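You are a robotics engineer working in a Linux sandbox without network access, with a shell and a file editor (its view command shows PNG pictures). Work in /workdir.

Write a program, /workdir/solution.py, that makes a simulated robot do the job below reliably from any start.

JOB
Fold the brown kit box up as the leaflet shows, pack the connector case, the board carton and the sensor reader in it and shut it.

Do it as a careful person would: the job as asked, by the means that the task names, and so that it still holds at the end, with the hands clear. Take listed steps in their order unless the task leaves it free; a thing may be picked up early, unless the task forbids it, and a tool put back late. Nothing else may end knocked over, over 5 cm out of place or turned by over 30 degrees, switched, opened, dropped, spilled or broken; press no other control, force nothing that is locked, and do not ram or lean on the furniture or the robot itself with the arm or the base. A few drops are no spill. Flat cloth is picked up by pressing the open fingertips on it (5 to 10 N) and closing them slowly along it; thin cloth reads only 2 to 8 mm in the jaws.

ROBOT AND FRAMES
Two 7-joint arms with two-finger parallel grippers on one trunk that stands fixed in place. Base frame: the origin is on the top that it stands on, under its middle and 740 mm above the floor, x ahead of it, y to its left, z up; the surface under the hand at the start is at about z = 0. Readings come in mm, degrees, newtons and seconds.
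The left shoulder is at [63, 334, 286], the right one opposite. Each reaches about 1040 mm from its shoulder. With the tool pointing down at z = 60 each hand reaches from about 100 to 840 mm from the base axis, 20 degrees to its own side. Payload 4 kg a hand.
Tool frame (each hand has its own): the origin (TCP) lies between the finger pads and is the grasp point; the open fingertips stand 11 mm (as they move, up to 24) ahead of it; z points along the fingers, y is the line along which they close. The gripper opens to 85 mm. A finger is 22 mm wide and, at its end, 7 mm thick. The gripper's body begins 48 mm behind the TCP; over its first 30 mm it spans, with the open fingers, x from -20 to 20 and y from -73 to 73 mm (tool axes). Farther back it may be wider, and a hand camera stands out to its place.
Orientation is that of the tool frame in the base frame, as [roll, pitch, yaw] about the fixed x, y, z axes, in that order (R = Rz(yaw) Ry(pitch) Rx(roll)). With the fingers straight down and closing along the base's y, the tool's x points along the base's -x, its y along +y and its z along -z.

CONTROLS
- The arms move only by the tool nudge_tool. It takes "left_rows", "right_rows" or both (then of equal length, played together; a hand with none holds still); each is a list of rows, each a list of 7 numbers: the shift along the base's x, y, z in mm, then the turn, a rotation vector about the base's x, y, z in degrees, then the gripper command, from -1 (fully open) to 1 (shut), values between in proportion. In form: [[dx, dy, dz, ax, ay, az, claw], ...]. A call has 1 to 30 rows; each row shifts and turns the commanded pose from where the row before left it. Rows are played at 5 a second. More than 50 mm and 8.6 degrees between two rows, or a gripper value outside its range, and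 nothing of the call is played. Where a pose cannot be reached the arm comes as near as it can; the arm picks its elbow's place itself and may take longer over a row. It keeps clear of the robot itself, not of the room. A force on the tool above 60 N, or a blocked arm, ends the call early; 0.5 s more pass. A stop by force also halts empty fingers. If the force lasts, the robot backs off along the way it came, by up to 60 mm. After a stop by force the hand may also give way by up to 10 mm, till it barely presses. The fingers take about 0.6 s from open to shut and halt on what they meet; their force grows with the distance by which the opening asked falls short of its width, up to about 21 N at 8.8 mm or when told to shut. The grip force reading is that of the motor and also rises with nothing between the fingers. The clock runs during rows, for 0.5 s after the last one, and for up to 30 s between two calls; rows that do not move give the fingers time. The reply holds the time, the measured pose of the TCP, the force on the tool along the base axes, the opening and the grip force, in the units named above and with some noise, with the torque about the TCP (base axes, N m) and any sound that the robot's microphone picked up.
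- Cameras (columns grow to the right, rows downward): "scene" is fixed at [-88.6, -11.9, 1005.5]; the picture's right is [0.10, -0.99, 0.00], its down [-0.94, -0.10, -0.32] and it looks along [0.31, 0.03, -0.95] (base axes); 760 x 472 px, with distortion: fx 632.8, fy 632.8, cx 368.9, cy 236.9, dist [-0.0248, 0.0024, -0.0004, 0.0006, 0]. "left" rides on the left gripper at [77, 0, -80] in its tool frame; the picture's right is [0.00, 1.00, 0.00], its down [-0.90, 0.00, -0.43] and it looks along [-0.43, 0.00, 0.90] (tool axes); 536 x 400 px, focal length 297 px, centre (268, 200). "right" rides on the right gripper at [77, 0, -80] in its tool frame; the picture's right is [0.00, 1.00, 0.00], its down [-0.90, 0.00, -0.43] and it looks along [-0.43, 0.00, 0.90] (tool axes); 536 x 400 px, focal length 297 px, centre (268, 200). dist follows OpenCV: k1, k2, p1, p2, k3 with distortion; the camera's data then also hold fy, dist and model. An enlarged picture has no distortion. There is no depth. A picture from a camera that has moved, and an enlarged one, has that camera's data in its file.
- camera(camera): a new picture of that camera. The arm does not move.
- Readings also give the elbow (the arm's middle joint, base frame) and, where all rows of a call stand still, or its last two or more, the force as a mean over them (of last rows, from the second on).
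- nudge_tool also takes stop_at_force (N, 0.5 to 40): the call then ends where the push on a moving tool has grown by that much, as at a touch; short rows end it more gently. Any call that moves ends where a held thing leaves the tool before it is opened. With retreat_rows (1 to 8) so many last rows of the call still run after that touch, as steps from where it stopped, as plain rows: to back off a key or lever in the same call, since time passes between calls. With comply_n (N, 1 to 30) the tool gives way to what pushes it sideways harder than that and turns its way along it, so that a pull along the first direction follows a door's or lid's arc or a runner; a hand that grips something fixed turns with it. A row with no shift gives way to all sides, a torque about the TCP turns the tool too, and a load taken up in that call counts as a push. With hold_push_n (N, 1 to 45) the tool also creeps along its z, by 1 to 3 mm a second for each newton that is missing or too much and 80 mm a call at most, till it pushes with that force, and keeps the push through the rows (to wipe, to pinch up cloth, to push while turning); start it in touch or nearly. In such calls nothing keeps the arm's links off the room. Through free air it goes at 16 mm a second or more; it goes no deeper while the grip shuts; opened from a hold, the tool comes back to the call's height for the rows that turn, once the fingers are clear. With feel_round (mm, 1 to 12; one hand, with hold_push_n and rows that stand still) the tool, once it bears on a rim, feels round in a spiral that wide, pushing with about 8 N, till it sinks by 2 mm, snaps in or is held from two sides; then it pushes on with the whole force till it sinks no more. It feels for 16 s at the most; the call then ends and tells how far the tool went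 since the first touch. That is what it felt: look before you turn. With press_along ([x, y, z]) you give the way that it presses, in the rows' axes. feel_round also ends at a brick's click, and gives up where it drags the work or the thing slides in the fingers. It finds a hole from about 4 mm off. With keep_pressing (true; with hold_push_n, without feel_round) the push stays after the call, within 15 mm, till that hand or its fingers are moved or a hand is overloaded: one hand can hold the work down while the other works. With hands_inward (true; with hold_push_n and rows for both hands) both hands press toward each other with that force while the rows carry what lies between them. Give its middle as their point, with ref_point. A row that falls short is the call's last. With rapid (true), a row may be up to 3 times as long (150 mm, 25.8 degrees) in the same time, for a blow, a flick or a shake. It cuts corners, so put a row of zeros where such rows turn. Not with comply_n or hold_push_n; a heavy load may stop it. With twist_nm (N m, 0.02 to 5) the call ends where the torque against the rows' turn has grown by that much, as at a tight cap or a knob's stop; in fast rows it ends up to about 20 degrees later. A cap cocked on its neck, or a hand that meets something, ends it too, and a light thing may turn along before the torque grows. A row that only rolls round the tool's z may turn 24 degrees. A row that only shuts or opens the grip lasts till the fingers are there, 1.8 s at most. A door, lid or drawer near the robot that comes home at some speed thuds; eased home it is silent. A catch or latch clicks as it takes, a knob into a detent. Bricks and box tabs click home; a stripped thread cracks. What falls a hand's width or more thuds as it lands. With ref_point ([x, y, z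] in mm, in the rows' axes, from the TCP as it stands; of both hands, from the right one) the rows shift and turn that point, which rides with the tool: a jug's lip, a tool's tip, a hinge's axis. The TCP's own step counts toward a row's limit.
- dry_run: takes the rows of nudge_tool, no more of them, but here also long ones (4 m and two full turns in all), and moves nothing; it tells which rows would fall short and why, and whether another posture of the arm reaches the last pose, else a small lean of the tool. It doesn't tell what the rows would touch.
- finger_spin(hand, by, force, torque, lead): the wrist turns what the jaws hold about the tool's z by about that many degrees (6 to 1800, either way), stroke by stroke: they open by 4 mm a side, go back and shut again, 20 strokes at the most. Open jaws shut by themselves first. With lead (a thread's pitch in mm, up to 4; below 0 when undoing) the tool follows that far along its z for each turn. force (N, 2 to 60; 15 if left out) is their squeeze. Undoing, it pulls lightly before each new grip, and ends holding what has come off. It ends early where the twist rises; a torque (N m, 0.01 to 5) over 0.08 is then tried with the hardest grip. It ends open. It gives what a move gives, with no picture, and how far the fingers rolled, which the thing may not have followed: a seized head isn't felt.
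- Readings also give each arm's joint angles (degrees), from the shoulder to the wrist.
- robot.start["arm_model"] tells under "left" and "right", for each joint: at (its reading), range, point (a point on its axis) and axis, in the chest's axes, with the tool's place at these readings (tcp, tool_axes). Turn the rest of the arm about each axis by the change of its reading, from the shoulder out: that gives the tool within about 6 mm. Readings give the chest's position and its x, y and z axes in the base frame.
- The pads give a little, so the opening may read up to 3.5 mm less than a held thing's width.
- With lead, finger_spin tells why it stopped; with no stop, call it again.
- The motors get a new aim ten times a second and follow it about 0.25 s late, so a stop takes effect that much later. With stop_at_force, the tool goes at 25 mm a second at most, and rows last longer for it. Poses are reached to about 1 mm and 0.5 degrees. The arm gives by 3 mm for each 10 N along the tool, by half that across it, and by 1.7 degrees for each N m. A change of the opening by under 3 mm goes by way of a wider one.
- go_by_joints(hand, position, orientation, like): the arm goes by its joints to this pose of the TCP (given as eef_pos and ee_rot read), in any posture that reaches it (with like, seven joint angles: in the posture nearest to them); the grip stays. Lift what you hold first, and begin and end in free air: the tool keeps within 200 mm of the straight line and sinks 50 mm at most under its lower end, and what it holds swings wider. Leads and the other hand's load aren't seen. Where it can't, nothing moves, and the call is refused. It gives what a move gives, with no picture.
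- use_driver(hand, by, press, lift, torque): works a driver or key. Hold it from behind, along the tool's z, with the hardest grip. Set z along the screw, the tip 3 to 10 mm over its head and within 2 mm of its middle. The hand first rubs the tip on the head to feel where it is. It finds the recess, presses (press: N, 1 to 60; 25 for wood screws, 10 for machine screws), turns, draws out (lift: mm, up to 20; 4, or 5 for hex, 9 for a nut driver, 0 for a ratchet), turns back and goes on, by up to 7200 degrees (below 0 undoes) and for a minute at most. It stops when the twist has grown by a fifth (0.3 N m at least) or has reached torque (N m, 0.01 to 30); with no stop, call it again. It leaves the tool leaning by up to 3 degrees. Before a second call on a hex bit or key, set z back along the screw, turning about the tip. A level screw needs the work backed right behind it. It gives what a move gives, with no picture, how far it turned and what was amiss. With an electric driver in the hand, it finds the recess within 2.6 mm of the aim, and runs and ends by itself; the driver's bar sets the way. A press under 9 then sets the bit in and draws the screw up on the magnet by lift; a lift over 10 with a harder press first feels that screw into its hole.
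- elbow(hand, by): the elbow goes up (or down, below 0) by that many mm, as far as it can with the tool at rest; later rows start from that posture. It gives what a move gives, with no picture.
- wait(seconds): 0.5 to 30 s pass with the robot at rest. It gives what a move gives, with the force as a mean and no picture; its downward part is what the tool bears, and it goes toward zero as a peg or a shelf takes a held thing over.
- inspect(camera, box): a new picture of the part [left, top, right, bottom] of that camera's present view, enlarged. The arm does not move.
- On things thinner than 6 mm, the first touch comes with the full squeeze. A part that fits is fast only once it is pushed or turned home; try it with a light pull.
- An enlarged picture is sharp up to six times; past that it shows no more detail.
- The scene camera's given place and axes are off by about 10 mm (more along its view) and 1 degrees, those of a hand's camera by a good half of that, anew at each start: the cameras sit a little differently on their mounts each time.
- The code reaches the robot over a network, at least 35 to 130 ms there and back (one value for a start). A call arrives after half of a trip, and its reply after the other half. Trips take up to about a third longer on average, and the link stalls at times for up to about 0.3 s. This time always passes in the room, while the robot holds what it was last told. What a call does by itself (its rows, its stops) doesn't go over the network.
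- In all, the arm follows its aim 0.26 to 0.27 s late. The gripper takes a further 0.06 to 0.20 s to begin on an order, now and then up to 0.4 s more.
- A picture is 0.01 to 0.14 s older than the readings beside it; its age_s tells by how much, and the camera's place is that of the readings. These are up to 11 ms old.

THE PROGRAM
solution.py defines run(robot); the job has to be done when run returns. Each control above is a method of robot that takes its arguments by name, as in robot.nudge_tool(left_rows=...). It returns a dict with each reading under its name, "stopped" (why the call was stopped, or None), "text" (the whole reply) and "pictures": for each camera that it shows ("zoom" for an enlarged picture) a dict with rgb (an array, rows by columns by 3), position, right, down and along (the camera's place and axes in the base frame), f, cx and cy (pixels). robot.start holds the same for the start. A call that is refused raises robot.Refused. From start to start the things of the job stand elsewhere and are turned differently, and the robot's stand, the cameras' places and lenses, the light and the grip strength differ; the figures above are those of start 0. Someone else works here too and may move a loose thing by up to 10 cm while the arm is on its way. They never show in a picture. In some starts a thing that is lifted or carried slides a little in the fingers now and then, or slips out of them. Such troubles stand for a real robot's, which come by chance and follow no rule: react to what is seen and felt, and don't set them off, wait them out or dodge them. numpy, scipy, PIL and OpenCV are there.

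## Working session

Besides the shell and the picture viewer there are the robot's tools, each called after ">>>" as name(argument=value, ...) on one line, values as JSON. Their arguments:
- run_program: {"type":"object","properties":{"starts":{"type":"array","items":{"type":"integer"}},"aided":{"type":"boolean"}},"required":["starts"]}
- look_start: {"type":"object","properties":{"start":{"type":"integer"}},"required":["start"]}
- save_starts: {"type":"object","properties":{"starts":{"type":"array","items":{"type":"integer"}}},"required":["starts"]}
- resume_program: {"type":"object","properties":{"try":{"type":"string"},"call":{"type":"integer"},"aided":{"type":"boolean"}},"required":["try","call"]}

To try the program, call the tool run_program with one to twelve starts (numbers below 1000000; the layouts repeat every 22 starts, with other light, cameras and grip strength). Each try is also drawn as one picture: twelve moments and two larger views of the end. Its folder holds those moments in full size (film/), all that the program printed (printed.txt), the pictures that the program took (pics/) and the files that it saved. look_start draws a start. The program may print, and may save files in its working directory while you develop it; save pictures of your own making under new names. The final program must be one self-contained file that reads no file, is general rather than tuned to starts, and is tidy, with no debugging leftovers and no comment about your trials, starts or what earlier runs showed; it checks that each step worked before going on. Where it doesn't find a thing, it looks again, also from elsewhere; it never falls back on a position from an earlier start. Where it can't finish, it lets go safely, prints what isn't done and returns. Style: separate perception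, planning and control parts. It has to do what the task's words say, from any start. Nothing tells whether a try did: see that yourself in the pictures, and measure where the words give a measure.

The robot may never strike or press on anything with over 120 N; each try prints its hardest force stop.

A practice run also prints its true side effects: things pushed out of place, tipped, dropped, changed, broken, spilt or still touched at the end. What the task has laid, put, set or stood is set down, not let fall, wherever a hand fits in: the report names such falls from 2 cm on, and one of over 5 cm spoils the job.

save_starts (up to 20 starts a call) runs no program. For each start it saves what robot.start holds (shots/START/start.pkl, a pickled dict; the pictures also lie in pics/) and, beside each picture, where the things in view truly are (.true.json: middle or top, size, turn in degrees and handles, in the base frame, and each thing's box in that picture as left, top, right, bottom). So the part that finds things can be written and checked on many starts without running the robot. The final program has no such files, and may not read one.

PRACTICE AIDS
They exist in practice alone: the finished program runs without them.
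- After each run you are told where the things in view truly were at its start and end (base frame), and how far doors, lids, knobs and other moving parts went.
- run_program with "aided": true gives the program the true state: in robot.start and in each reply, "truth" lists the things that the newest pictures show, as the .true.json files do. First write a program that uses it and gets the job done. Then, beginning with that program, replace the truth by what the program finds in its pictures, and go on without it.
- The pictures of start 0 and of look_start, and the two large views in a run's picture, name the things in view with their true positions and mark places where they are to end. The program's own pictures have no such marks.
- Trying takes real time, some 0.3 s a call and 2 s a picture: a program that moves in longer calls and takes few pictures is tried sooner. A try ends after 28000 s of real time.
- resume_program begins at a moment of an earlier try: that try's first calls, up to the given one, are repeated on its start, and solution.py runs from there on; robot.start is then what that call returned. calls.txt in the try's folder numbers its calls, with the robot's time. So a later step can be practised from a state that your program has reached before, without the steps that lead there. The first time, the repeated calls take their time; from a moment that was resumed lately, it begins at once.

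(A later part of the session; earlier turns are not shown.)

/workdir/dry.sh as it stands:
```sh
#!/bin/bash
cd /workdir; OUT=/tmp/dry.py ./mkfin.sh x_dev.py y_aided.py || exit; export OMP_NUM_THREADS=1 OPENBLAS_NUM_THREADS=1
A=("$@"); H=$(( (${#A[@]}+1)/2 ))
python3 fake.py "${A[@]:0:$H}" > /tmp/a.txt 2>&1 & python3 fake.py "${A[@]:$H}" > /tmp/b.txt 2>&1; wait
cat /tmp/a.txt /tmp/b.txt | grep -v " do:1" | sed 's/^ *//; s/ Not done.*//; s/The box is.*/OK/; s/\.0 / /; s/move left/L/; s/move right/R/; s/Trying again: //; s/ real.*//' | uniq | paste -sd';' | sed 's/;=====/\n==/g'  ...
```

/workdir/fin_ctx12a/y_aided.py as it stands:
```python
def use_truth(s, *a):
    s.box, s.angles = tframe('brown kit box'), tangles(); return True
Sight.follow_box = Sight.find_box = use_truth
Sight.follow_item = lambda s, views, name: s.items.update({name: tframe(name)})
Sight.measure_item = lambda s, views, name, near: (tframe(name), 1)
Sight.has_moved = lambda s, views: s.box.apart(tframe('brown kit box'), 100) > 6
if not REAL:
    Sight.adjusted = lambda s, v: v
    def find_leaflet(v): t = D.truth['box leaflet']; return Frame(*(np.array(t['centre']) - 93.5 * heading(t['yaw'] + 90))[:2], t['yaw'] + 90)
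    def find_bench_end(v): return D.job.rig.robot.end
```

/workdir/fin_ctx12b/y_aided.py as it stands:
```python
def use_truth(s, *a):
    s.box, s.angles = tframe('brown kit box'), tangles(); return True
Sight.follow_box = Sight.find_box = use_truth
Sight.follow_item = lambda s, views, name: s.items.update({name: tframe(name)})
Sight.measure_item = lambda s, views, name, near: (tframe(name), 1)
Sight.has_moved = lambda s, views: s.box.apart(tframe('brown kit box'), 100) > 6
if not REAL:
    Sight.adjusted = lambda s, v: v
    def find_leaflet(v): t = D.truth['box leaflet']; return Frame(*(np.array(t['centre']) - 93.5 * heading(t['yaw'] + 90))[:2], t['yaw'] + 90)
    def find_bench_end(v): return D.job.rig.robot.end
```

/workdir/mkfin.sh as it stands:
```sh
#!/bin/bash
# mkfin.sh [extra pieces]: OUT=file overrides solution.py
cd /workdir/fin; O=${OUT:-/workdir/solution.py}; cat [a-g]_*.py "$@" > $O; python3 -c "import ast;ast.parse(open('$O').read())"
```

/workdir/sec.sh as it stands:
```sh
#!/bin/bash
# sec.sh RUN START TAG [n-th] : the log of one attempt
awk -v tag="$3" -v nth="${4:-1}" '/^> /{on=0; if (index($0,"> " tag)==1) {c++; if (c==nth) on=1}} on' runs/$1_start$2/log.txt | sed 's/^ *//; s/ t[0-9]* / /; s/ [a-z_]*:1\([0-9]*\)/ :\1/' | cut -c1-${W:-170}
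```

```bash
cd /workdir
time W=420 ./dry.sh 0 1 2 3 4 5 6 7 8 9 10 11 12 13 14 15 16 17 18 19 20 21
```

```text
===== 0;L 90 9 0 32.0 0 z18 n4 272 316 > 322 278;R 180 9 0 66.0 15 z18 n4 236 -201 > 325 -245;L -90 14 0 48.0 0 z33 n4 183 201 > 322 355;L 90 0 0 32.0 0 z58 n7 322 278 > 198 -49;L -90 0 0 48.0 0 z58 n7 322 355 > 274 -49;R 0 0 0 66.0 15 z58 n4 325 -245 > 232 -46;OK;END #449 t806
== 1;L 90 0 0 48.0 0 z18 n4 300 427 > 322 355;L 180 27 0 70.0 0 z18 n5 178 377 > 322 278;R 0 20 0 66.0 15 z18 n4 112 -118 > 325 -245;L -90 0 0 32.0 0 z58 n7 322 278 > 198 -49;L 90 0 0 48.0 0 z58 n7 322 355 > 274 -49;R 0 4 0 66.0 80 z58 n4 325 -245 > 232 -46;! shut shut:1643 -2.5 r-lamp | 6 rj4;OK;END #456 t834
== 2;!  begin:1757 -45.5 r-lamp | 30 lj7;L 90 0 0 32.0 0 z18 n4 323 147 > 322 278;R 0 27 0 66.0 15 z18 n4 160 -264 > 325 -245;L -90 4 0 48.0 0 z33 n4 228 163 > 322 355;L 90 0 0 32.0 0 z58 n7 322 278 > 198 -49;L -90 0 0 48.0 0 z58 n7 322 355 > 274 -49;R 0 0 0 66.0 15 z58 n4 325 -245 > 232 -46;OK;END #451 t809
== 3;!  begin:1757 -0.5 r-lamp | 23 lj7;L -90 0 0 48.0 0 z18 n4 351 198 > 322 355;R -90 0 0 28.0 15 z18 n4 328 -178 > 325 -245;L 90 9 0 32.0 0 z18 n4 257 265 > 322 278;L 90 0 0 32.0 0 z58 n7 322 278 > 198 -49;L -90 0 0 48.0 0 z58 n7 322 355 > 274 -49;R 0 0 0 66.0 15 z58 n4 325 -245 > 232 -46;OK;END #450 t798
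== 4;L 90 9 0 48.0 0 z18 n4 291 377 > 322 355;L 180 27 0 70.0 0 z18 n4 184 381 > 322 278;R 180 -4 0 66.0 150 z18 n5 80 -81 > 325 -245;L 90 0 0 32.0 0 z58 n7 322 278 > 198 -49;L 90 0 0 48.0 0 z58 n7 322 355 > 274 -49;R 0 4 0 66.0 80 z58 n4 325 -245 > 232 -46;! shut shut:1643 -2.5 r-lamp | 6 rj4;OK;END #456 t840
== 5;!  begin:1757 -13.5 r-lamp | 24 rj7;L 90 0 0 48.0 0 z18 n4 285 93 > 322 278;L 180 20 0 70.0 0 z33 n5 64 165 > 322 355;L -90 0 0 32.0 0 z58 n7 322 355 > 198 -49;L 90 0 0 48.0 0 z58 n7 322 278 > 274 -49;R 0 0 0 66.0 15 z58 n4 311 -263 > 232 -46;OK;END #442 t784
== 6;!  begin:1757 -10.5 r-lamp | 18 lj7;R 90 14 0 28.0 15 z18 n4 267 -304 > 245 -245;L -90 20 0 48.0 0 z18 n4 238 309 > 322 278;L 0 45 0 70.0 0 z18 n4 3 176 > 322 355;R 0 -20 0 66.0 15 z18 n4 245 -245 > 325 -245;! pick_and_place sensor reader move_item:1680 -2 r-leaf | 16 rj4;L 90 0 0 32.0 0 z58 n7 322 355 > 198 -49;L -90 0 0 48.0 0 z58 n7 322 278 > 274 -49;R 0 -20 0 66.0 15 z58 n4 325 -245 > 232 -46;! pick_and_plac
== 7;L -90 20 0 48.0 0 z18 n4 239 339 > 322 355;L 90 0 0 32.0 0 z18 n4 320 218 > 322 278;R -90 14 0 28.0 150 z18 n4 242 -243 > 245 -245;R 0 20 0 66.0 15 z18 n4 245 -245 > 325 -245;L 90 0 0 32.0 0 z58 n7 322 278 > 198 -49;L -90 0 0 48.0 0 z58 n7 322 355 > 274 -49;R 0 4 0 66.0 80 z58 n4 325 -245 > 232 -46;! shut shut:1643 -2.5 r-lamp | 6 rj4;OK;END #466 t854
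== 8;!  begin:1757 -31.5 r-lamp | 35 rj7;R 180 9 0 66.0 15 z18 n4 242 -207 > 325 -245;L 90 27 0 32.0 0 z18 n4 187 213 > 322 355;L 90 0 0 32.0 0 z58 n7 322 355 > 198 -49;L 90 0 0 48.0 0 z58 n8 329 258 > 274 -49;R 0 0 0 66.0 15 z58 n4 325 -245 > 232 -46;OK;END #441 t798
== 9;L 90 4 0 48.0 0 z18 n4 283 220 > 322 278;L 0 36 0 70.0 0 z18 n4 65 210 > 322 355;R 0 14 0 66.0 15 z18 n4 23 -122 > 325 -245;L 90 0 0 32.0 0 z58 n7 322 355 > 198 -49;L 90 0 0 48.0 0 z58 n7 322 278 > 274 -49;R 0 0 0 66.0 15 z58 n4 325 -245 > 232 -46;OK;END #453 t819
== 10;L 90 0 0 48.0 0 z18 n4 269 181 > 322 278;R 0 20 0 66.0 15 z18 n4 180 -172 > 325 -245;L -90 27 0 32.0 0 z33 n4 132 195 > 322 355;L -90 0 0 32.0 0 z58 n7 322 355 > 198 -49;L 90 0 0 48.0 0 z58 n7 322 278 > 274 -49;R 0 0 0 66.0 15 z58 n4 325 -245 > 232 -46;OK;END #453 t826
== 11;L -90 27 0 32.0 0 z18 n4 187 338 > 322 355;R 0 -14 0 66.0 15 z18 n4 163 -170 > 325 -245;L -90 0 0 32.0 0 z58 n7 322 355 > 198 -49;L 90 0 0 48.0 0 z58 n7 334 268 > 274 -49;R 0 0 0 66.0 15 z58 n4 325 -245 > 232 -46;OK;END #442 t797
== 12;L 0 9 0 70.0 0 z18 n4 276 326 > 322 278;L 90 27 0 48.0 0 z33 n4 158 235 > 322 355;R -90 14 0 28.0 150 z18 n4 177 -177 > 325 -245;L 90 0 0 32.0 0 z58 n7 322 278 > 198 -49;L 90 0 0 48.0 0 z58 n7 322 355 > 274 -49;R 0 0 0 66.0 15 z58 n4 325 -245 > 232 -46;OK;END #448 t810
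== 13;L 90 0 0 48.0 0 z18 n4 308 235 > 322 278;R 90 27 0 28.0 15 z18 n4 199 -285 > 245 -245;L -90 0 0 32.0 0 z33 n4 306 97 > 322 355;R 90 9 0 28.0 15 z18 n4 245 -245 > 325 -245;L -90 0 0 32.0 0 z58 n7 322 355 > 198 -49;L 90 0 0 48.0 0 z58 n7 322 278 > 274 -49;R 0 0 0 66.0 15 z58 n4 325 -245 > 232 -46;OK;END #465 t818
== 14;L 90 0 0 32.0 0 z18 n4 286 216 > 322 278;R -90 9 0 28.0 15 z18 n4 204 -179 > 325 -245;L 180 27 0 62.0 0 z33 n4 139 225 > 322 355;L 90 0 0 32.0 0 z58 n7 322 278 > 198 -49;L -90 0 0 48.0 0 z58 n7 322 355 > 274 -49;R 0 0 0 66.0 15 z58 n4 325 -245 > 232 -46;OK;END #450 t802
== 15;!  begin:1757 -0.5 r-lamp | 28 rj7;L 90 0 0 48.0 0 z18 n4 306 220 > 322 278;R -90 0 0 28.0 15 z18 n4 304 -218 > 325 -245;L 0 -4 0 70.0 0 z33 n5 160 123 > 322 355;L -90 0 0 32.0 0 z58 n7 322 355 > 198 -49;L -90 0 0 48.0 0 z58 n7 322 278 > 274 -49;R 0 0 0 66.0 15 z58 n4 325 -245 > 232 -46;OK;END #453 t829
== 16;L -90 9 0 48.0 0 z18 n4 242 431 > 322 278;L 0 27 0 70.0 0 z18 n4 192 318 > 322 355;R 0 9 0 66.0 15 z18 n4 191 -109 > 325 -245;L 90 0 0 32.0 0 z58 n7 322 355 > 198 -49;L -90 0 0 48.0 0 z58 n7 322 278 > 274 -49;R 0 4 0 66.0 80 z58 n4 325 -245 > 232 -46;! shut shut:1643 -2.5 r-lamp | 6 rj4;OK;END #456 t832
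== 17;!  begin:1757 -10.5 r-lamp | 27 lj6;L -90 14 0 32.0 0 z18 n4 243 218 > 322 278;L 90 20 0 48.0 0 z33 n4 123 188 > 322 355;R 0 20 0 66.0 15 z18 n5 52 -188 > 325 -245;L -90 0 0 32.0 0 z58 n7 322 278 > 198 -49;L 90 0 0 48.0 0 z58 n7 322 355 > 274 -49;R 0 0 0 66.0 15 z58 n4 325 -245 > 232 -46;OK;END #452 t817
== 18;L -90 27 0 32.0 0 z18 n4 254 303 > 240 285;R 0 4 0 66.0 80 z18 n4 286 -95 > 325 -245;L -90 0 0 48.0 0 z18 n4 348 370 > 322 355;L -90 14 0 32.0 0 z88 n7 240 285 > 198 -49;L -90 0 0 48.0 0 z58 n7 322 355 > 274 -49;R 0 4 0 66.0 80 z58 n4 325 -245 > 232 -46;! shut shut:1643 -2.5 r-lamp | 6 rj4;OK;END #458 t851
== 19;!  begin:1757 -33.5 r-lamp | 34 lj7;R 0 20 0 66.0 15 z18 n4 245 -329 > 245 -245;L -90 36 0 32.0 0 z18 n4 161 313 > 322 278;L 90 14 0 48.0 0 z33 n4 168 188 > 322 355;L -90 0 0 32.0 0 z58 n7 322 278 > 198 -49;L 90 0 0 48.0 0 z58 n7 322 355 > 274 -49;R 0 20 0 66.0 15 z58 n4 245 -245 > 232 -46;OK;END #452 t801
== 20;!  begin:1757 -16.5 r-lamp | 28 lj7;L -90 14 0 48.0 0 z18 n4 247 246 > 322 278;L -90 0 0 32.0 0 z33 n4 313 151 > 322 355;R 0 14 0 66.0 15 z18 n4 178 -184 > 325 -245;L -90 0 0 32.0 0 z58 n7 322 355 > 198 -49;L -90 0 0 48.0 0 z58 n7 322 278 > 274 -49;R 0 0 0 66.0 15 z58 n4 325 -245 > 232 -46;OK;END #452 t799
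== 21;L 90 0 0 48.0 0 z18 n4 322 240 > 322 278;L -90 27 0 32.0 0 z33 n4 208 262 > 322 355;R 0 14 0 66.0 15 z18 n4 128 -153 > 325 -245;L -90 0 0 32.0 0 z58 n7 322 355 > 198 -49;L -90 0 0 48.0 0 z58 n7 322 278 > 274 -49;R 0 0 0 66.0 15 z58 n4 325 -245 > 232 -46;OK;END #454 t824
real	6m39.894s
user	11m54.029s
sys	0m38.367s
```

```bash
cd /workdir && ./mkfin.sh && awk 'length>120' solution.py; ls runs/075_start110 runs/075_start110/film | head -40; cat runs/075_start110/printed.txt | head; tail -12 runs/075_start110/calls.txt | cut -c1-200
```

```text
runs/075_start110:
calls.txt
film
film.png
pics
printed.txt
solution.py

runs/075_start110/film:
00_0s.png
01_28s.png
02_80s.png
03_107s.png
04_140s.png
05_211s.png
06_279s.png
07_399s.png
08_503s.png
09_621s.png
10_852s.png
11_925s.png
The box is folded, packed and shut.
440 909.8 s nudge_tool
441 911.0 s nudge_tool
442 912.5 s nudge_tool
443 914.5 s nudge_tool
444 915.8 s nudge_tool
445 917.2 s nudge_tool
446 918.7 s nudge_tool
447 920.3 s go_by_joints
448 923.4 s go_by_joints
449 924.4 s nudge_tool
450 924.5 s camera
451 924.5 s camera
```

View /workdir/runs/075_start110/film.png

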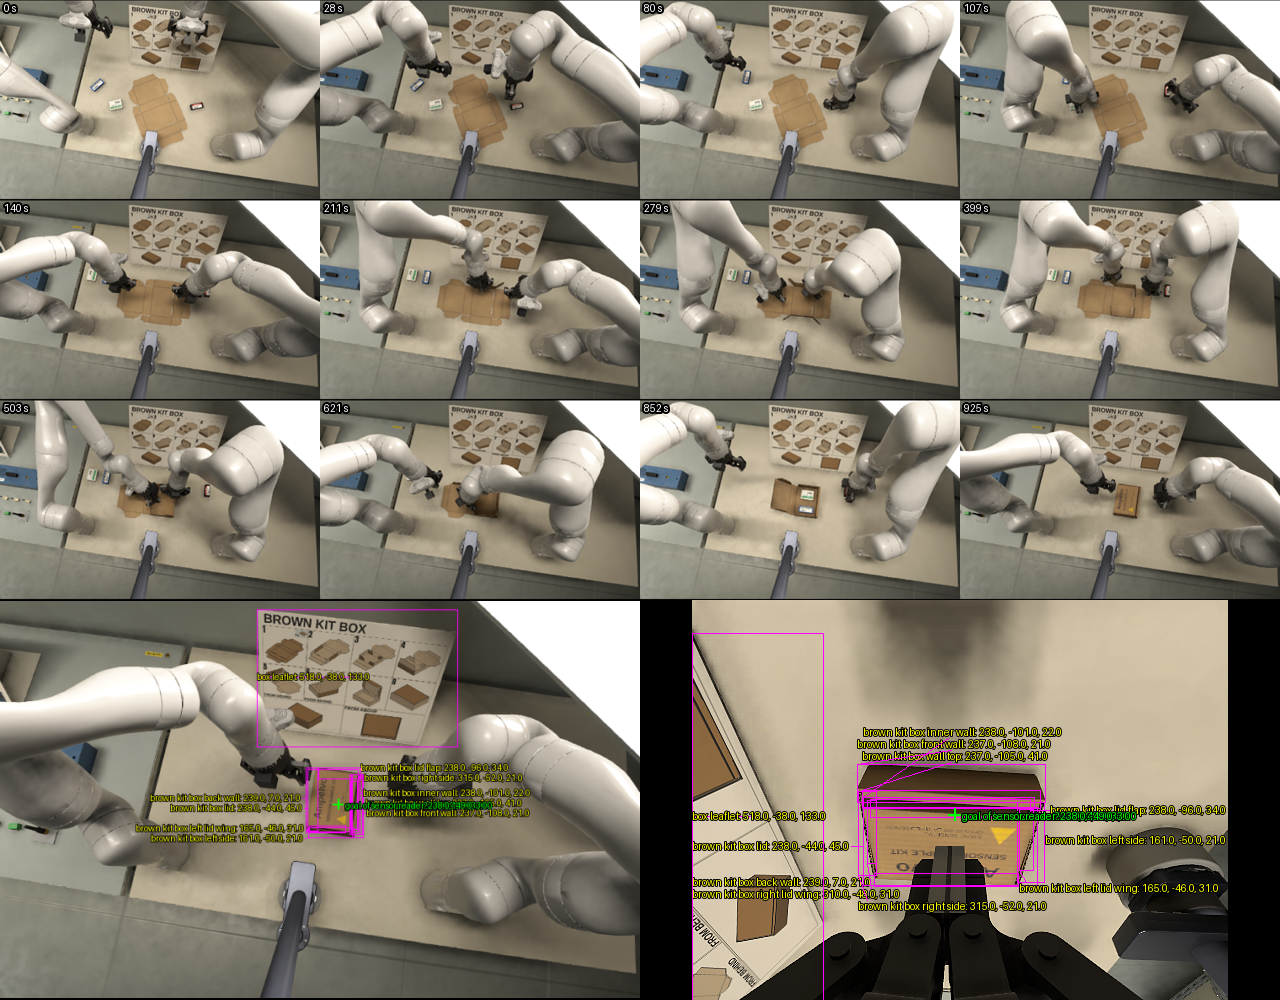

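```bash
cd /workdir && grep -H "^END" runs/0[5-7]*/log.txt | grep -E "BW=8|BW=9" | sed 's/runs\///; s/\/log.txt//' | cut -c1-230 | tail -24; ./sec.sh 073 10 shut | cut -c1-170
```

```text
053_start1:END #489 t957 real 1870 b=0 FW=89 WT=80 IW=98 BW=86 L=91 F=88 fs=89 fw=89 fbe=89 ffe=90 ns=89 nw=89 nbe=89 nfe=90
053_start6:END #455 t928 real 1708 b=0 FW=89 WT=80 IW=99 BW=86 L=91 F=88 fs=89 fw=88 fbe=89 ffe=90 ns=88 nw=88 nbe=89 nfe=90
058_start16:END #486 t1090 real 1532 b=0 FW=89 WT=83 IW=96 BW=86 L=91 F=88 fs=89 fw=87 fbe=89 ffe=90 ns=89 nw=89 nbe=89 nfe=90
058_start17:END #516 t1142 real 1538 b=0 FW=89 WT=81 IW=98 BW=86 L=91 F=88 fs=89 fw=88 fbe=89 ffe=90 ns=89 nw=88 nbe=89 nfe=90
058_start3:END #481 t1046 real 1470 b=0 FW=89 WT=81 IW=98 BW=86 L=91 F=87 fs=89 fw=87 fbe=89 ffe=90 ns=89 nw=88 nbe=89 nfe=90
058_start4:END #482 t1118 real 1554 b=0 FW=89 WT=82 IW=97 BW=86 L=91 F=88 fs=89 fw=88 fbe=89 ffe=90 ns=88 nw=87 nbe=89 nfe=90
058_start5:END #509 t1071 real 1541 b=0 FW=89 WT=85 IW=94 BW=86 L=91 F=88 fs=89 fw=87 fbe=89 ffe=90 ns=89 nw=88 nbe=89 nfe=90
058_start7:END #574 t1277 real 1670 b=0 FW=89 WT=86 IW=93 BW=86 L=91 F=88 fs=89 fw=87 fbe=89 ffe=90 ns=89 nw=87 nbe=89 nfe=90
058_start9:END #469 t1014 real 1460 b=0 FW=89 WT=81 IW=98 BW=86 L=91 F=88 fs=89 fw=87 fbe=89 ffe=90 ns=89 nw=87 nbe=89 nfe=90
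073_start1:END #514 t1167 real 2061 b=0 FW=89 WT=81 IW=98 BW=87 L=90 F=89 fs=88 fw=89 fbe=89 ffe=90 ns=88 nw=87 nbe=89 nfe=90
073_start10:END #449 t1007 real 1712 b=0 FW=89 WT=83 IW=97 BW=86 L=91 F=87 fs=90 fw=87 fbe=89 ffe=90 ns=89 nw=88 nbe=89 nfe=90
073_start11:END #469 t1029 real 1767 b=0 FW=89 WT=82 IW=97 BW=86 L=91 F=88 fs=89 fw=87 fbe=89 ffe=90 ns=89 nw=87 nbe=89 nfe=90
073_start12:END #452 t992 real 1772 b=0 FW=89 WT=82 IW=97 BW=86 L=91 F=88 fs=89 fw=87 fbe=89 ffe=90 ns=89 nw=88 nbe=89 nfe=90
073_start13:END #574 t1344 real 2200 b=0 FW=89 WT=82 IW=97 BW=86 L=91 F=88 fs=89 fw=87 fbe=89 ffe=90 ns=89 nw=88 nbe=89 nfe=90
073_start14:END #459 t989 real 1747 b=0 FW=89 WT=83 IW=96 BW=86 L=91 F=88 fs=89 fw=87 fbe=89 ffe=90 ns=90 nw=89 nbe=89 nfe=90
073_start15:END #455 t1017 real 1761 b=0 FW=89 WT=81 IW=97 BW=86 L=91 F=88 fs=89 fw=87 fbe=89 ffe=90 ns=89 nw=87 nbe=89 nfe=90
073_start18:END #470 t1062 real 1870 b=0 FW=89 WT=83 IW=96 BW=86 L=91 F=88 fs=89 fw=87 fbe=89 ffe=90 ns=89 nw=88 nbe=89 nfe=90
073_start19:END #459 t1013 real 1793 b=0 FW=89 WT=82 IW=96 BW=86 L=91 F=88 fs=90 fw=89 fbe=89 ffe=90 ns=89 nw=89 nbe=89 nfe=90
073_start20:END #528 t1199 real 2123 b=0 FW=89 WT=81 IW=98 BW=86 L=91 F=88 fs=89 fw=89 fbe=89 ffe=90 ns=89 nw=87 nbe=89 nfe=90
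073_start21:END #472 t1180 real 2157 b=0 FW=89 WT=82 IW=97 BW=86 L=92 F=87 fs=90 fw=87 fbe=89 ffe=90 ns=89 nw=88 nbe=89 nfe=90
073_start8:END #439 t927 real 1636 b=0 FW=89 WT=82 IW=97 BW=86 L=91 F=88 fs=89 fw=88 fbe=89 ffe=90 ns=89 nw=87 nbe=89 nfe=90
> shut #418 real 1595
#419 :568 J 
#420 :568 J 
#421 :568 l F0 -1 -1 w62 z99.9 r F-1 0 0 w0 z63.6 
see still n129 s0.73 d1.8
#424 :569 l F-2 2 4 w63 z20.0 r F-1 0 0 w0 z48.5 
#425 :571 l F-1 2 4 w63 z20.1 r F1 0 17 w0 z39.9 FW=90
#426 :572 l F-1 2 4 w63 z20.1 r F0 -1 24 w0 z39.8 
#427 :573 l F0 1 0 w62 z69.2 r F0 -2 25 w0 z39.6 BW=87 L=6 F=56 fbe=89 nfe=91 boar=(271 -49 12 y-1)
#428 :574 l F0 2 0 w63 z52.8 r F0 -2 26 w0 z39.6 BW=91 L=51 fbe=90 nbe=90
#429 :577 r F1 0 0 w0 z45.4 FW=89 L=50 nfe=90 box=(238 -53 2 y-1) conn=(196 -48 12 y-1) boar=(272 -52 12 y-1) sens=(231 -46 12 y179)
#430 :578 r F1 0 1 w0 z96.4 F=59
#431 :581 l F-1 1 0 w62 z52.5 r F0 -1 1 w0 z92.6 BW=90 L=51 F=68
#432 :581 l F0 0 0 w62 z51.7 r F0 -1 3 w0 z81.1 BW=88 L=58 F=81 fbe=89 nbe=89 sens=(231 -45 12 y179)
#433 :581 l F-1 1 -1 w63 z49.9 r F0 -1 2 w0 z72.0 BW=84 L=67 box=(238 -52 2 y-1) sens=(232 -45 12 y179)
#434 :581 l F-1 1 -1 w63 z48.2 r F0 -3 3 w0 z62.8 BW=83 L=72 F=89 boar=(272 -51 12 y-1) sens=(231 -45 12 y179)
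#435 :581 l F1 1 0 w63 z45.8 r F0 -3 1 w0 z52.5 BW=84 L=77 F=95 box=(238 -51 2 y-1) conn=(196 -47 12 y-1) boar=(272 -50 12 y-1) sens=(231 -44 12 y179)
#436 :581 l F-1 2 0 w63 z43.2 r F0 -4 1 w0 z42.7 BW=85 L=82 F=97 fw=87 box=(238 -50 2 y-1) conn=(196 -46 12 y-1) sens=(231 -43 12 y179)
#437 :582 l F1 4 1 w64 z41.9 r F0 -4 1 w0 z42.4 BW=86 L=85 F=92 box=(238 -50 2 y-2) conn=(196 -46 12 y-2) boar=(272 -49 12 y-2) sens=(232 -43 12 y178)
#438 :583 r F0 0 0 w0 z43.7 L=84 F=90 box=(238 -52 2 y-2) conn=(196 -47 12 y-2) boar=(272 -51 12 y-2) sens=(231 -45 12 y178)
#439 :584 l F0 0 1 w63 z37.7 L=90 F=88
#440 :585 r F0 0 0 w0 z58.5 
#441 :586 r F0 0 20 w0 z43.8 L=91 F=87
#442 :587 l F0 0 0 w62 z88.0 r F-1 1 19 w0 z43.7 WT=83
#443 :588 r F0 0 0 w0 z87.5 
#444 :675 l F0 0 -1 w62 z175.8 r F1 0 0 w0 z87.4 ns=89 nw=88
#445 :675 J 
#446 :675 J 
#447 :675 l F0 -1 0 w62 z162.3 r F0 -1 0 w0 z155.7 
see box 0.5/0.2 n216 s0.99 BW 87/86 L 91/91 F 88/86
The box is folded, packed and shut.
END #449 real 1712 b=0 FW=89 WT=83 IW=97 BW=86 L=91 F=87 fs=90 fw=87 fbe=89 ffe=90 ns=89 nw=88 nbe=89 nfe=90
```

```bash
cd /workdir && ./mkfin.sh && awk 'length>120' solution.py; python3 -m pyflakes solution.py 2>&1 | head; wc -l solution.py; rm -rf fin_ctx13a; cp -r fin fin_ctx13a
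```

```text
python3.13: No module named pyflakes
1926 solution.py
```

>>> run_program(starts=[118,120,121,122,123,124,125,128,129,130,131])

```text
start 118: the program ran to its end; ended at 1135 s after 490 calls; force stops 0; side effects: none; picture: runs/082_start118/film.png
truly, at the start (base frame, mm): brown kit box middle [168.0, 41.0, 2.0], turned -86.0 degrees; connector case middle [187.0, 213.0, 9.0], turned -55.0 degrees; brown kit box inside top [170.0, 41.0, 3.0], turned -86.0 degrees; board carton middle [329.0, 258.0, 9.0], turned 63.0 degrees; sensor reader middle [242.0, -207.0, 9.0], turned -148.0 degrees; box leaflet middle [504.0, -36.0, 133.0], turned -95.0 degrees; brown kit box lid flap middle [381.0, 57.0, 2.0], turned to 0.0 degrees (shut 90.0, open 0.0); brown kit box right lid wing middle [324.0, -34.0, 2.0], turned to 0.0 degrees (shut 90.0, open 0.0); brown kit box lid middle [315.0, 52.0, 2.0], turned to -0.0 degrees (shut 90.0, open 0.0); brown kit box right back ear middle [251.0, -49.0, 2.0], turned to 0.0 degrees (shut 90.0, open 0.0); brown kit box back wall middle [244.0, 47.0, 2.0], turned to -0.0 degrees (shut 90.0, open 0.0); brown kit box left lid wing middle [311.0, 138.0, 2.0], turned to 0.0 degrees (shut 90.0, open 0.0); brown kit box left back ear middle [236.0, 142.0, 2.0], turned to 0.0 degrees (shut 90.0, open 0.0); brown kit box right side middle [175.0, -55.0, 2.0], turned to 0.0 degrees (shut 90.0, open 0.0); brown kit box left side middle [161.0, 137.0, 2.0], turned to 0.0 degrees (shut 90.0, open 0.0); brown kit box right front ear middle [98.0, -60.0, 2.0], turned to -0.0 degrees (shut 90.0, open 0.0)
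truly, at the end (base frame, mm): brown kit box middle [238.0, -49.0, 2.0], turned -3.0 degrees; brown kit box inside top [238.0, -47.0, 3.0], turned -3.0 degrees; brown kit box wall top middle [235.0, -102.0, 41.0], turned to 82.8 degrees (shut 90.0, open 0.0); brown kit box lid flap middle [236.0, -94.0, 30.0], turned to 87.6 degrees (shut 90.0, open 0.0); brown kit box front wall middle [235.0, -106.0, 21.0], turned to 89.2 degrees (shut 90.0, open 0.0); brown kit box back wall middle [241.0, 9.0, 21.0], turned to 86.5 degrees (shut 90.0, open 0.0); brown kit box inner wall middle [236.0, -99.0, 22.0], turned to 96.1 degrees (shut 90.0, open 0.0); brown kit box lid middle [238.0, -42.0, 43.0], turned to 91.0 degrees (shut 90.0, open 0.0); brown kit box right front ear middle [288.0, -105.0, 21.0], turned to 89.5 degrees (shut 90.0, open 0.0); brown kit box right back ear middle [295.0, 2.0, 21.0], turned to 89.2 degrees (shut 90.0, open 0.0); brown kit box left lid wing middle [166.0, -41.0, 29.0], turned to 86.9 degrees (shut 90.0, open 0.0); brown kit box right lid wing middle [311.0, -48.0, 29.0], turned to 88.3 degrees (shut 90.0, open 0.0); brown kit box right side middle [315.0, -53.0, 21.0], turned to 89.0 degrees (shut 90.0, open 0.0); brown kit box left side middle [161.0, -45.0, 21.0], turned to 88.9 degrees (shut 90.0, open 0.0); box leaflet middle [507.0, -35.0, 133.0], turned -95.0 degrees
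truly, parts that move: brown kit box lid flap turns from 90 (shut) to 0 (open) degrees: 0 at the start, -0.1 to 107.1 on the way, 87.6 at the end; brown kit box right lid wing turns from 90 (shut) to 0 (open) degrees: 0 at the start, 0 to 165.1 on the way, 88.3 at the end; brown kit box lid turns from 90 (shut) to 0 (open) degrees: -0 at the start, -0 to 91 on the way, 91 at the end; brown kit box right back ear turns from 90 (shut) to 0 (open) degrees: 0 at the start, -78.7 to 155.8 on the way, 89.2 at the end; brown kit box back wall turns from 90 (shut) to 0 (open) degrees: -0 at the start, -0.3 to 90.7 on the way, 86.5 at the end; brown kit box left lid wing turns from 90 (shut) to 0 (open) degrees: 0 at the start, 0 to 163.9 on the way, 86.9 at the end; brown kit box left back ear turns from 90 (shut) to 0 (open) degrees: 0 at the start, -77.3 to 156.5 on the way, 89.2 at the end; brown kit box right side turns from 90 (shut) to 0 (open) degrees: 0 at the start, 0 to 160.9 on the way, 89 at the end
A motion failed: the sensor reader is not where it was
A motion failed: stopped in row 3 (right hand): the held thing left the tool; the commanded pose is now the measured one
The box is folded, packed and shut.

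start 120: the program ran to its end; ended at 997 s after 453 calls; force stops 0; side effects: none; picture: runs/082_start120/film.png
truly, at the start (base frame, mm): brown kit box middle [148.0, 14.0, 2.0], turned -83.0 degrees; connector case middle [132.0, 195.0, 9.0], turned 86.0 degrees; brown kit box inside top [150.0, 14.0, 3.0], turned -83.0 degrees; board carton middle [269.0, 181.0, 9.0], turned -150.0 degrees; sensor reader middle [180.0, -172.0, 9.0], turned -5.0 degrees; box leaflet middle [500.0, -17.0, 133.0], turned -96.0 degrees; brown kit box right lid wing middle [307.0, -54.0, 2.0], turned to 0.0 degrees (shut 90.0, open 0.0); brown kit box lid flap middle [360.0, 39.0, 2.0], turned to 0.0 degrees (shut 90.0, open 0.0); brown kit box lid middle [294.0, 31.0, 2.0], turned to -0.0 degrees (shut 90.0, open 0.0); brown kit box right back ear middle [234.0, -72.0, 2.0], turned to 0.0 degrees (shut 90.0, open 0.0); brown kit box back wall middle [224.0, 23.0, 2.0], turned to -0.0 degrees (shut 90.0, open 0.0); brown kit box left lid wing middle [286.0, 117.0, 2.0], turned to 0.0 degrees (shut 90.0, open 0.0); brown kit box right side middle [159.0, -81.0, 2.0], turned to 0.0 degrees (shut 90.0, open 0.0); brown kit box left back ear middle [212.0, 118.0, 2.0], turned to 0.0 degrees (shut 90.0, open 0.0); brown kit box left side middle [137.0, 110.0, 2.0], turned to 0.0 degrees (shut 90.0, open 0.0); brown kit box right front ear middle [82.0, -90.0, 2.0], turned to -0.0 degrees (shut 90.0, open 0.0)
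truly, at the end (base frame, mm): brown kit box middle [241.0, -49.0, 2.0], turned -1.0 degrees; brown kit box inside top [242.0, -47.0, 3.0], turned -1.0 degrees; brown kit box wall top middle [241.0, -102.0, 41.0], turned to 82.4 degrees (shut 90.0, open 0.0); brown kit box lid flap middle [241.0, -94.0, 30.0], turned to 87.8 degrees (shut 90.0, open 0.0); brown kit box back wall middle [242.0, 9.0, 21.0], turned to 86.4 degrees (shut 90.0, open 0.0); brown kit box front wall middle [241.0, -105.0, 21.0], turned to 89.2 degrees (shut 90.0, open 0.0); brown kit box inner wall middle [241.0, -98.0, 22.0], turned to 96.5 degrees (shut 90.0, open 0.0); brown kit box lid middle [242.0, -41.0, 43.0], turned to 90.7 degrees (shut 90.0, open 0.0); brown kit box right front ear middle [293.0, -103.0, 22.0], turned to 89.5 degrees (shut 90.0, open 0.0); brown kit box right back ear middle [297.0, 4.0, 21.0], turned to 89.2 degrees (shut 90.0, open 0.0); brown kit box left lid wing middle [169.0, -43.0, 29.0], turned to 86.7 degrees (shut 90.0, open 0.0); brown kit box right lid wing middle [314.0, -45.0, 29.0], turned to 88.6 degrees (shut 90.0, open 0.0); brown kit box left side middle [164.0, -48.0, 21.0], turned to 88.5 degrees (shut 90.0, open 0.0); brown kit box right side middle [318.0, -50.0, 21.0], turned to 88.5 degrees (shut 90.0, open 0.0); box leaflet middle [500.0, -17.0, 133.0], turned -96.0 degrees
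truly, parts that move: brown kit box right lid wing turns from 90 (shut) to 0 (open) degrees: 0 at the start, 0 to 164.8 on the way, 88.6 at the end; brown kit box lid flap turns from 90 (shut) to 0 (open) degrees: 0 at the start, -0.1 to 107.6 on the way, 87.8 at the end; brown kit box lid turns from 90 (shut) to 0 (open) degrees: -0 at the start, -0 to 90.7 on the way, 90.7 at the end; brown kit box right back ear turns from 90 (shut) to 0 (open) degrees: 0 at the start, -78.3 to 157.8 on the way, 89.2 at the end; brown kit box back wall turns from 90 (shut) to 0 (open) degrees: -0 at the start, -0.2 to 90.7 on the way, 86.4 at the end; brown kit box left lid wing turns from 90 (shut) to 0 (open) degrees: 0 at the start, 0 to 163 on the way, 86.7 at the end; brown kit box right side turns from 90 (shut) to 0 (open) degrees: 0 at the start, 0 to 160.8 on the way, 88.5 at the end; brown kit box left back ear turns from 90 (shut) to 0 (open) degrees: 0 at the start, -74.1 to 152.9 on the way, 89.1 at the end
The box is folded, packed and shut.

start 121: the program ran to its end; ended at 982 s after 447 calls; force stops 0; side effects: none; picture: runs/082_start121/film.png
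truly, at the start (base frame, mm): brown kit box middle [159.0, 128.0, 2.0], turned -115.0 degrees; connector case middle [187.0, 338.0, 9.0], turned 137.0 degrees; brown kit box inside top [161.0, 128.0, 3.0], turned -115.0 degrees; board carton middle [334.0, 268.0, 9.0], turned -94.0 degrees; sensor reader middle [163.0, -170.0, 9.0], turned -83.0 degrees; box leaflet middle [500.0, 54.0, 133.0], turned -87.0 degrees; brown kit box lid flap middle [353.0, 37.0, 2.0], turned to 0.0 degrees (shut 90.0, open 0.0); hub hood middle [245.0, 725.0, 40.0], turned -90.0 degrees; brown kit box lid middle [293.0, 66.0, 2.0], turned to -0.0 degrees (shut 90.0, open 0.0); brown kit box right lid wing middle [258.0, -13.0, 2.0], turned to 0.0 degrees (shut 90.0, open 0.0); brown kit box left lid wing middle [331.0, 142.0, 2.0], turned to 0.0 degrees (shut 90.0, open 0.0); brown kit box back wall middle [228.0, 96.0, 2.0], turned to -0.0 degrees (shut 90.0, open 0.0); brown kit box right back ear middle [187.0, 10.0, 2.0], turned to 0.0 degrees (shut 90.0, open 0.0); brown kit box left back ear middle [268.0, 183.0, 2.0], turned to 0.0 degrees (shut 90.0, open 0.0); brown kit box right side middle [118.0, 41.0, 2.0], turned to 0.0 degrees (shut 90.0, open 0.0); brown kit box left side middle [200.0, 215.0, 2.0], turned to 0.0 degrees (shut 90.0, open 0.0)
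truly, at the end (base frame, mm): brown kit box middle [239.0, -48.0, 2.0], turned -2.0 degrees; brown kit box inside top [239.0, -46.0, 3.0], turned -2.0 degrees; brown kit box wall top middle [237.0, -102.0, 41.0], turned to 82.5 degrees (shut 90.0, open 0.0); brown kit box lid flap middle [237.0, -93.0, 30.0], turned to 87.8 degrees (shut 90.0, open 0.0); brown kit box front wall middle [237.0, -105.0, 21.0], turned to 89.3 degrees (shut 90.0, open 0.0); brown kit box back wall middle [240.0, 10.0, 21.0], turned to 86.4 degrees (shut 90.0, open 0.0); brown kit box inner wall middle [237.0, -98.0, 22.0], turned to 96.3 degrees (shut 90.0, open 0.0); brown kit box lid middle [239.0, -41.0, 43.0], turned to 90.8 degrees (shut 90.0, open 0.0); brown kit box right front ear middle [290.0, -103.0, 21.0], turned to 89.5 degrees (shut 90.0, open 0.0); brown kit box right back ear middle [295.0, 4.0, 21.0], turned to 89.2 degrees (shut 90.0, open 0.0); brown kit box left lid wing middle [166.0, -42.0, 29.0], turned to 86.7 degrees (shut 90.0, open 0.0); brown kit box right lid wing middle [311.0, -46.0, 29.0], turned to 88.9 degrees (shut 90.0, open 0.0); brown kit box right side middle [315.0, -50.0, 21.0], turned to 89.5 degrees (shut 90.0, open 0.0); brown kit box left side middle [162.0, -46.0, 21.0], turned to 88.6 degrees (shut 90.0, open 0.0); box leaflet middle [500.0, 54.0, 133.0], turned -87.0 degrees
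truly, parts that move: brown kit box lid flap turns from 90 (shut) to 0 (open) degrees: 0 at the start, -0.1 to 107.8 on the way, 87.8 at the end; brown kit box lid turns from 90 (shut) to 0 (open) degrees: -0 at the start, -0 to 90.8 on the way, 90.8 at the end; brown kit box right lid wing turns from 90 (shut) to 0 (open) degrees: 0 at the start, 0 to 165.6 on the way, 88.9 at the end; brown kit box left lid wing turns from 90 (shut) to 0 (open) degrees: 0 at the start, -0.1 to 163.1 on the way, 86.7 at the end; brown kit box back wall turns from 90 (shut) to 0 (open) degrees: -0 at the start, -0.3 to 90.7 on the way, 86.4 at the end; brown kit box right back ear turns from 90 (shut) to 0 (open) degrees: 0 at the start, -78.9 to 160 on the way, 89.2 at the end; brown kit box left back ear turns from 90 (shut) to 0 (open) degrees: 0 at the start, -78.6 to 153.5 on the way, 89.1 at the end; brown kit box right side turns from 90 (shut) to 0 (open) degrees: 0 at the start, 0 to 161.1 on the way, 89.5 at the end
The box is folded, packed and shut.

start 122: the program ran to its end; ended at 977 s after 451 calls; force stops 0; side effects: none; picture: runs/082_start122/film.png
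truly, at the start (base frame, mm): brown kit box middle [131.0, 4.0, 2.0], turned -83.0 degrees; connector case middle [276.0, 326.0, 9.0], turned -15.0 degrees; brown kit box inside top [133.0, 4.0, 3.0], turned -83.0 degrees; board carton middle [158.0, 235.0, 9.0], turned -81.0 degrees; sensor reader middle [177.0, -177.0, 9.0], turned 169.0 degrees; box leaflet middle [493.0, 21.0, 133.0], turned -96.0 degrees; brown kit box lid flap middle [343.0, 31.0, 2.0], turned to 0.0 degrees (shut 90.0, open 0.0); brown kit box right lid wing middle [290.0, -62.0, 2.0], turned to 0.0 degrees (shut 90.0, open 0.0); brown kit box lid middle [277.0, 23.0, 2.0], turned to -0.0 degrees (shut 90.0, open 0.0); brown kit box left lid wing middle [268.0, 108.0, 2.0], turned to 0.0 degrees (shut 90.0, open 0.0); brown kit box right back ear middle [218.0, -81.0, 2.0], turned to 0.0 degrees (shut 90.0, open 0.0); brown kit box back wall middle [207.0, 14.0, 2.0], turned to -0.0 degrees (shut 90.0, open 0.0); brown kit box left back ear middle [194.0, 109.0, 2.0], turned to 0.0 degrees (shut 90.0, open 0.0); brown kit box right side middle [143.0, -91.0, 2.0], turned to 0.0 degrees (shut 90.0, open 0.0); brown kit box left side middle [119.0, 100.0, 2.0], turned to 0.0 degrees (shut 90.0, open 0.0); brown kit box front wall middle [55.0, -6.0, 2.0], turned to -0.0 degrees (shut 90.0, open 0.0)
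truly, at the end (base frame, mm): brown kit box middle [237.0, -50.0, 2.0], turned -2.0 degrees; brown kit box inside top [237.0, -48.0, 3.0], turned -2.0 degrees; brown kit box wall top middle [235.0, -103.0, 41.0], turned to 81.7 degrees (shut 90.0, open 0.0); brown kit box lid flap middle [236.0, -95.0, 30.0], turned to 87.7 degrees (shut 90.0, open 0.0); brown kit box front wall middle [235.0, -107.0, 21.0], turned to 89.2 degrees (shut 90.0, open 0.0); brown kit box back wall middle [239.0, 8.0, 21.0], turned to 86.5 degrees (shut 90.0, open 0.0); brown kit box inner wall middle [236.0, -99.0, 22.0], turned to 97.2 degrees (shut 90.0, open 0.0); brown kit box lid middle [238.0, -42.0, 43.0], turned to 91.0 degrees (shut 90.0, open 0.0); brown kit box right front ear middle [288.0, -105.0, 22.0], turned to 89.5 degrees (shut 90.0, open 0.0); brown kit box right back ear middle [294.0, 2.0, 21.0], turned to 89.1 degrees (shut 90.0, open 0.0); brown kit box left lid wing middle [165.0, -43.0, 29.0], turned to 86.8 degrees (shut 90.0, open 0.0); brown kit box right lid wing middle [310.0, -48.0, 29.0], turned to 86.8 degrees (shut 90.0, open 0.0); brown kit box right side middle [314.0, -52.0, 21.0], turned to 88.5 degrees (shut 90.0, open 0.0); brown kit box left side middle [160.0, -47.0, 21.0], turned to 88.5 degrees (shut 90.0, open 0.0); box leaflet middle [493.0, 21.0, 133.0], turned -96.0 degrees
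truly, parts that move: brown kit box lid flap turns from 90 (shut) to 0 (open) degrees: 0 at the start, -0.1 to 110.4 on the way, 87.7 at the end; brown kit box right lid wing turns from 90 (shut) to 0 (open) degrees: 0 at the start, 0 to 163.9 on the way, 86.8 at the end; brown kit box lid turns from 90 (shut) to 0 (open) degrees: -0 at the start, -0.2 to 91 on the way, 91 at the end; brown kit box left lid wing turns from 90 (shut) to 0 (open) degrees: 0 at the start, 0 to 163.4 on the way, 86.8 at the end; brown kit box right back ear turns from 90 (shut) to 0 (open) degrees: 0 at the start, -78.2 to 160.1 on the way, 89.1 at the end; brown kit box back wall turns from 90 (shut) to 0 (open) degrees: -0 at the start, -0.2 to 90.7 on the way, 86.5 at the end; brown kit box left back ear turns from 90 (shut) to 0 (open) degrees: 0 at the start, -78.5 to 152.5 on the way, 89.1 at the end; brown kit box right side turns from 90 (shut) to 0 (open) degrees: 0 at the start, 0 to 160.7 on the way, 88.5 at the end
The box is folded, packed and shut.

start 123: the program ran to its end; ended at 1151 s after 513 calls; force stops 0; side effects: none; picture: runs/082_start123/film.png
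truly, at the start (base frame, mm): brown kit box middle [138.0, -8.0, 2.0], turned -108.0 degrees; connector case middle [306.0, 97.0, 9.0], turned 104.0 degrees; brown kit box inside top [139.0, -9.0, 3.0], turned -108.0 degrees; board carton middle [308.0, 235.0, 9.0], turned -98.0 degrees; sensor reader middle [199.0, -285.0, 9.0], turned -37.0 degrees; box leaflet middle [491.0, -30.0, 133.0], turned -90.0 degrees; brown kit box lid flap middle [341.0, -76.0, 2.0], turned to 0.0 degrees (shut 90.0, open 0.0); brown kit box lid middle [277.0, -55.0, 2.0], turned to -0.0 degrees (shut 90.0, open 0.0); brown kit box right lid wing middle [253.0, -137.0, 2.0], turned to 0.0 degrees (shut 90.0, open 0.0); brown kit box left lid wing middle [307.0, 26.0, 2.0], turned to 0.0 degrees (shut 90.0, open 0.0); brown kit box left back ear middle [240.0, 59.0, 2.0], turned to 0.0 degrees (shut 90.0, open 0.0); brown kit box back wall middle [210.0, -32.0, 2.0], turned to -0.0 degrees (shut 90.0, open 0.0); brown kit box right back ear middle [179.0, -123.0, 2.0], turned to 0.0 degrees (shut 90.0, open 0.0); brown kit box left side middle [168.0, 83.0, 2.0], turned to 0.0 degrees (shut 90.0, open 0.0)
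truly, at the end (base frame, mm): brown kit box middle [239.0, -53.0, 2.0], turned -1.0 degrees; brown kit box inside top [239.0, -51.0, 3.0], turned -1.0 degrees; brown kit box wall top middle [238.0, -106.0, 41.0], turned to 81.4 degrees (shut 90.0, open 0.0); brown kit box lid flap middle [238.0, -98.0, 30.0], turned to 87.4 degrees (shut 90.0, open 0.0); brown kit box front wall middle [238.0, -109.0, 21.0], turned to 89.3 degrees (shut 90.0, open 0.0); brown kit box back wall middle [240.0, 5.0, 21.0], turned to 86.5 degrees (shut 90.0, open 0.0); brown kit box inner wall middle [238.0, -102.0, 22.0], turned to 97.7 degrees (shut 90.0, open 0.0); brown kit box lid middle [239.0, -45.0, 43.0], turned to 91.2 degrees (shut 90.0, open 0.0); brown kit box right front ear middle [290.0, -107.0, 22.0], turned to 89.5 degrees (shut 90.0, open 0.0); brown kit box right back ear middle [295.0, 0.0, 21.0], turned to 89.2 degrees (shut 90.0, open 0.0); brown kit box left lid wing middle [166.0, -46.0, 29.0], turned to 87.9 degrees (shut 90.0, open 0.0); brown kit box right lid wing middle [311.0, -50.0, 29.0], turned to 88.9 degrees (shut 90.0, open 0.0); brown kit box right side middle [316.0, -54.0, 21.0], turned to 88.6 degrees (shut 90.0, open 0.0); brown kit box left side middle [162.0, -51.0, 21.0], turned to 88.8 degrees (shut 90.0, open 0.0); box leaflet middle [491.0, -30.0, 133.0], turned -90.0 degrees
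truly, parts that move: brown kit box lid flap turns from 90 (shut) to 0 (open) degrees: 0 at the start, -0.1 to 106.9 on the way, 87.4 at the end; brown kit box lid turns from 90 (shut) to 0 (open) degrees: -0 at the start, -1.2 to 91.2 on the way, 91.2 at the end; brown kit box right lid wing turns from 90 (shut) to 0 (open) degrees: 0 at the start, -0.1 to 165.8 on the way, 88.9 at the end; brown kit box left lid wing turns from 90 (shut) to 0 (open) degrees: 0 at the start, 0 to 163.4 on the way, 87.9 at the end; brown kit box left back ear turns from 90 (shut) to 0 (open) degrees: 0 at the start, -77.8 to 155.1 on the way, 89.2 at the end; brown kit box back wall turns from 90 (shut) to 0 (open) degrees: -0 at the start, -0.2 to 90.7 on the way, 86.5 at the end; brown kit box right back ear turns from 90 (shut) to 0 (open) degrees: 0 at the start, -77.1 to 158.5 on the way, 89.2 at the end; brown kit box left side turns from 90 (shut) to 0 (open) degrees: 0 at the start, 0 to 160.5 on the way, 88.8 at the end
A motion failed: the sensor reader is not where it was
A motion failed: the edge slipped off the finger
A motion failed: go_by_joints was refused: it found no way there; nothing moved
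The box is folded, packed and shut.

start 124: the program ran to its end; ended at 976 s after 463 calls; force stops 0; side effects: none; picture: runs/082_start124/film.png
truly, at the start (base frame, mm): brown kit box middle [124.0, 28.0, 2.0], turned -92.0 degrees; connector case middle [286.0, 216.0, 9.0], turned -98.0 degrees; brown kit box inside top [125.0, 28.0, 3.0], turned -92.0 degrees; board carton middle [139.0, 225.0, 9.0], turned 130.0 degrees; sensor reader middle [204.0, -179.0, 9.0], turned 123.0 degrees; box leaflet middle [485.0, 51.0, 133.0], turned -88.0 degrees; brown kit box lid flap middle [337.0, 20.0, 2.0], turned to 0.0 degrees (shut 90.0, open 0.0); brown kit box lid middle [271.0, 23.0, 2.0], turned to -0.0 degrees (shut 90.0, open 0.0); brown kit box right lid wing middle [270.0, -64.0, 2.0], turned to 0.0 degrees (shut 90.0, open 0.0); brown kit box left lid wing middle [277.0, 108.0, 2.0], turned to 0.0 degrees (shut 90.0, open 0.0); brown kit box back wall middle [200.0, 25.0, 2.0], turned to -0.0 degrees (shut 90.0, open 0.0); brown kit box right back ear middle [195.0, -70.0, 2.0], turned to 0.0 degrees (shut 90.0, open 0.0); brown kit box left back ear middle [203.0, 121.0, 2.0], turned to 0.0 degrees (shut 90.0, open 0.0); brown kit box right side middle [120.0, -68.0, 2.0], turned to 0.0 degrees (shut 90.0, open 0.0); brown kit box left side middle [127.0, 124.0, 2.0], turned to 0.0 degrees (shut 90.0, open 0.0); hub hood middle [245.0, 725.0, 40.0], turned -90.0 degrees
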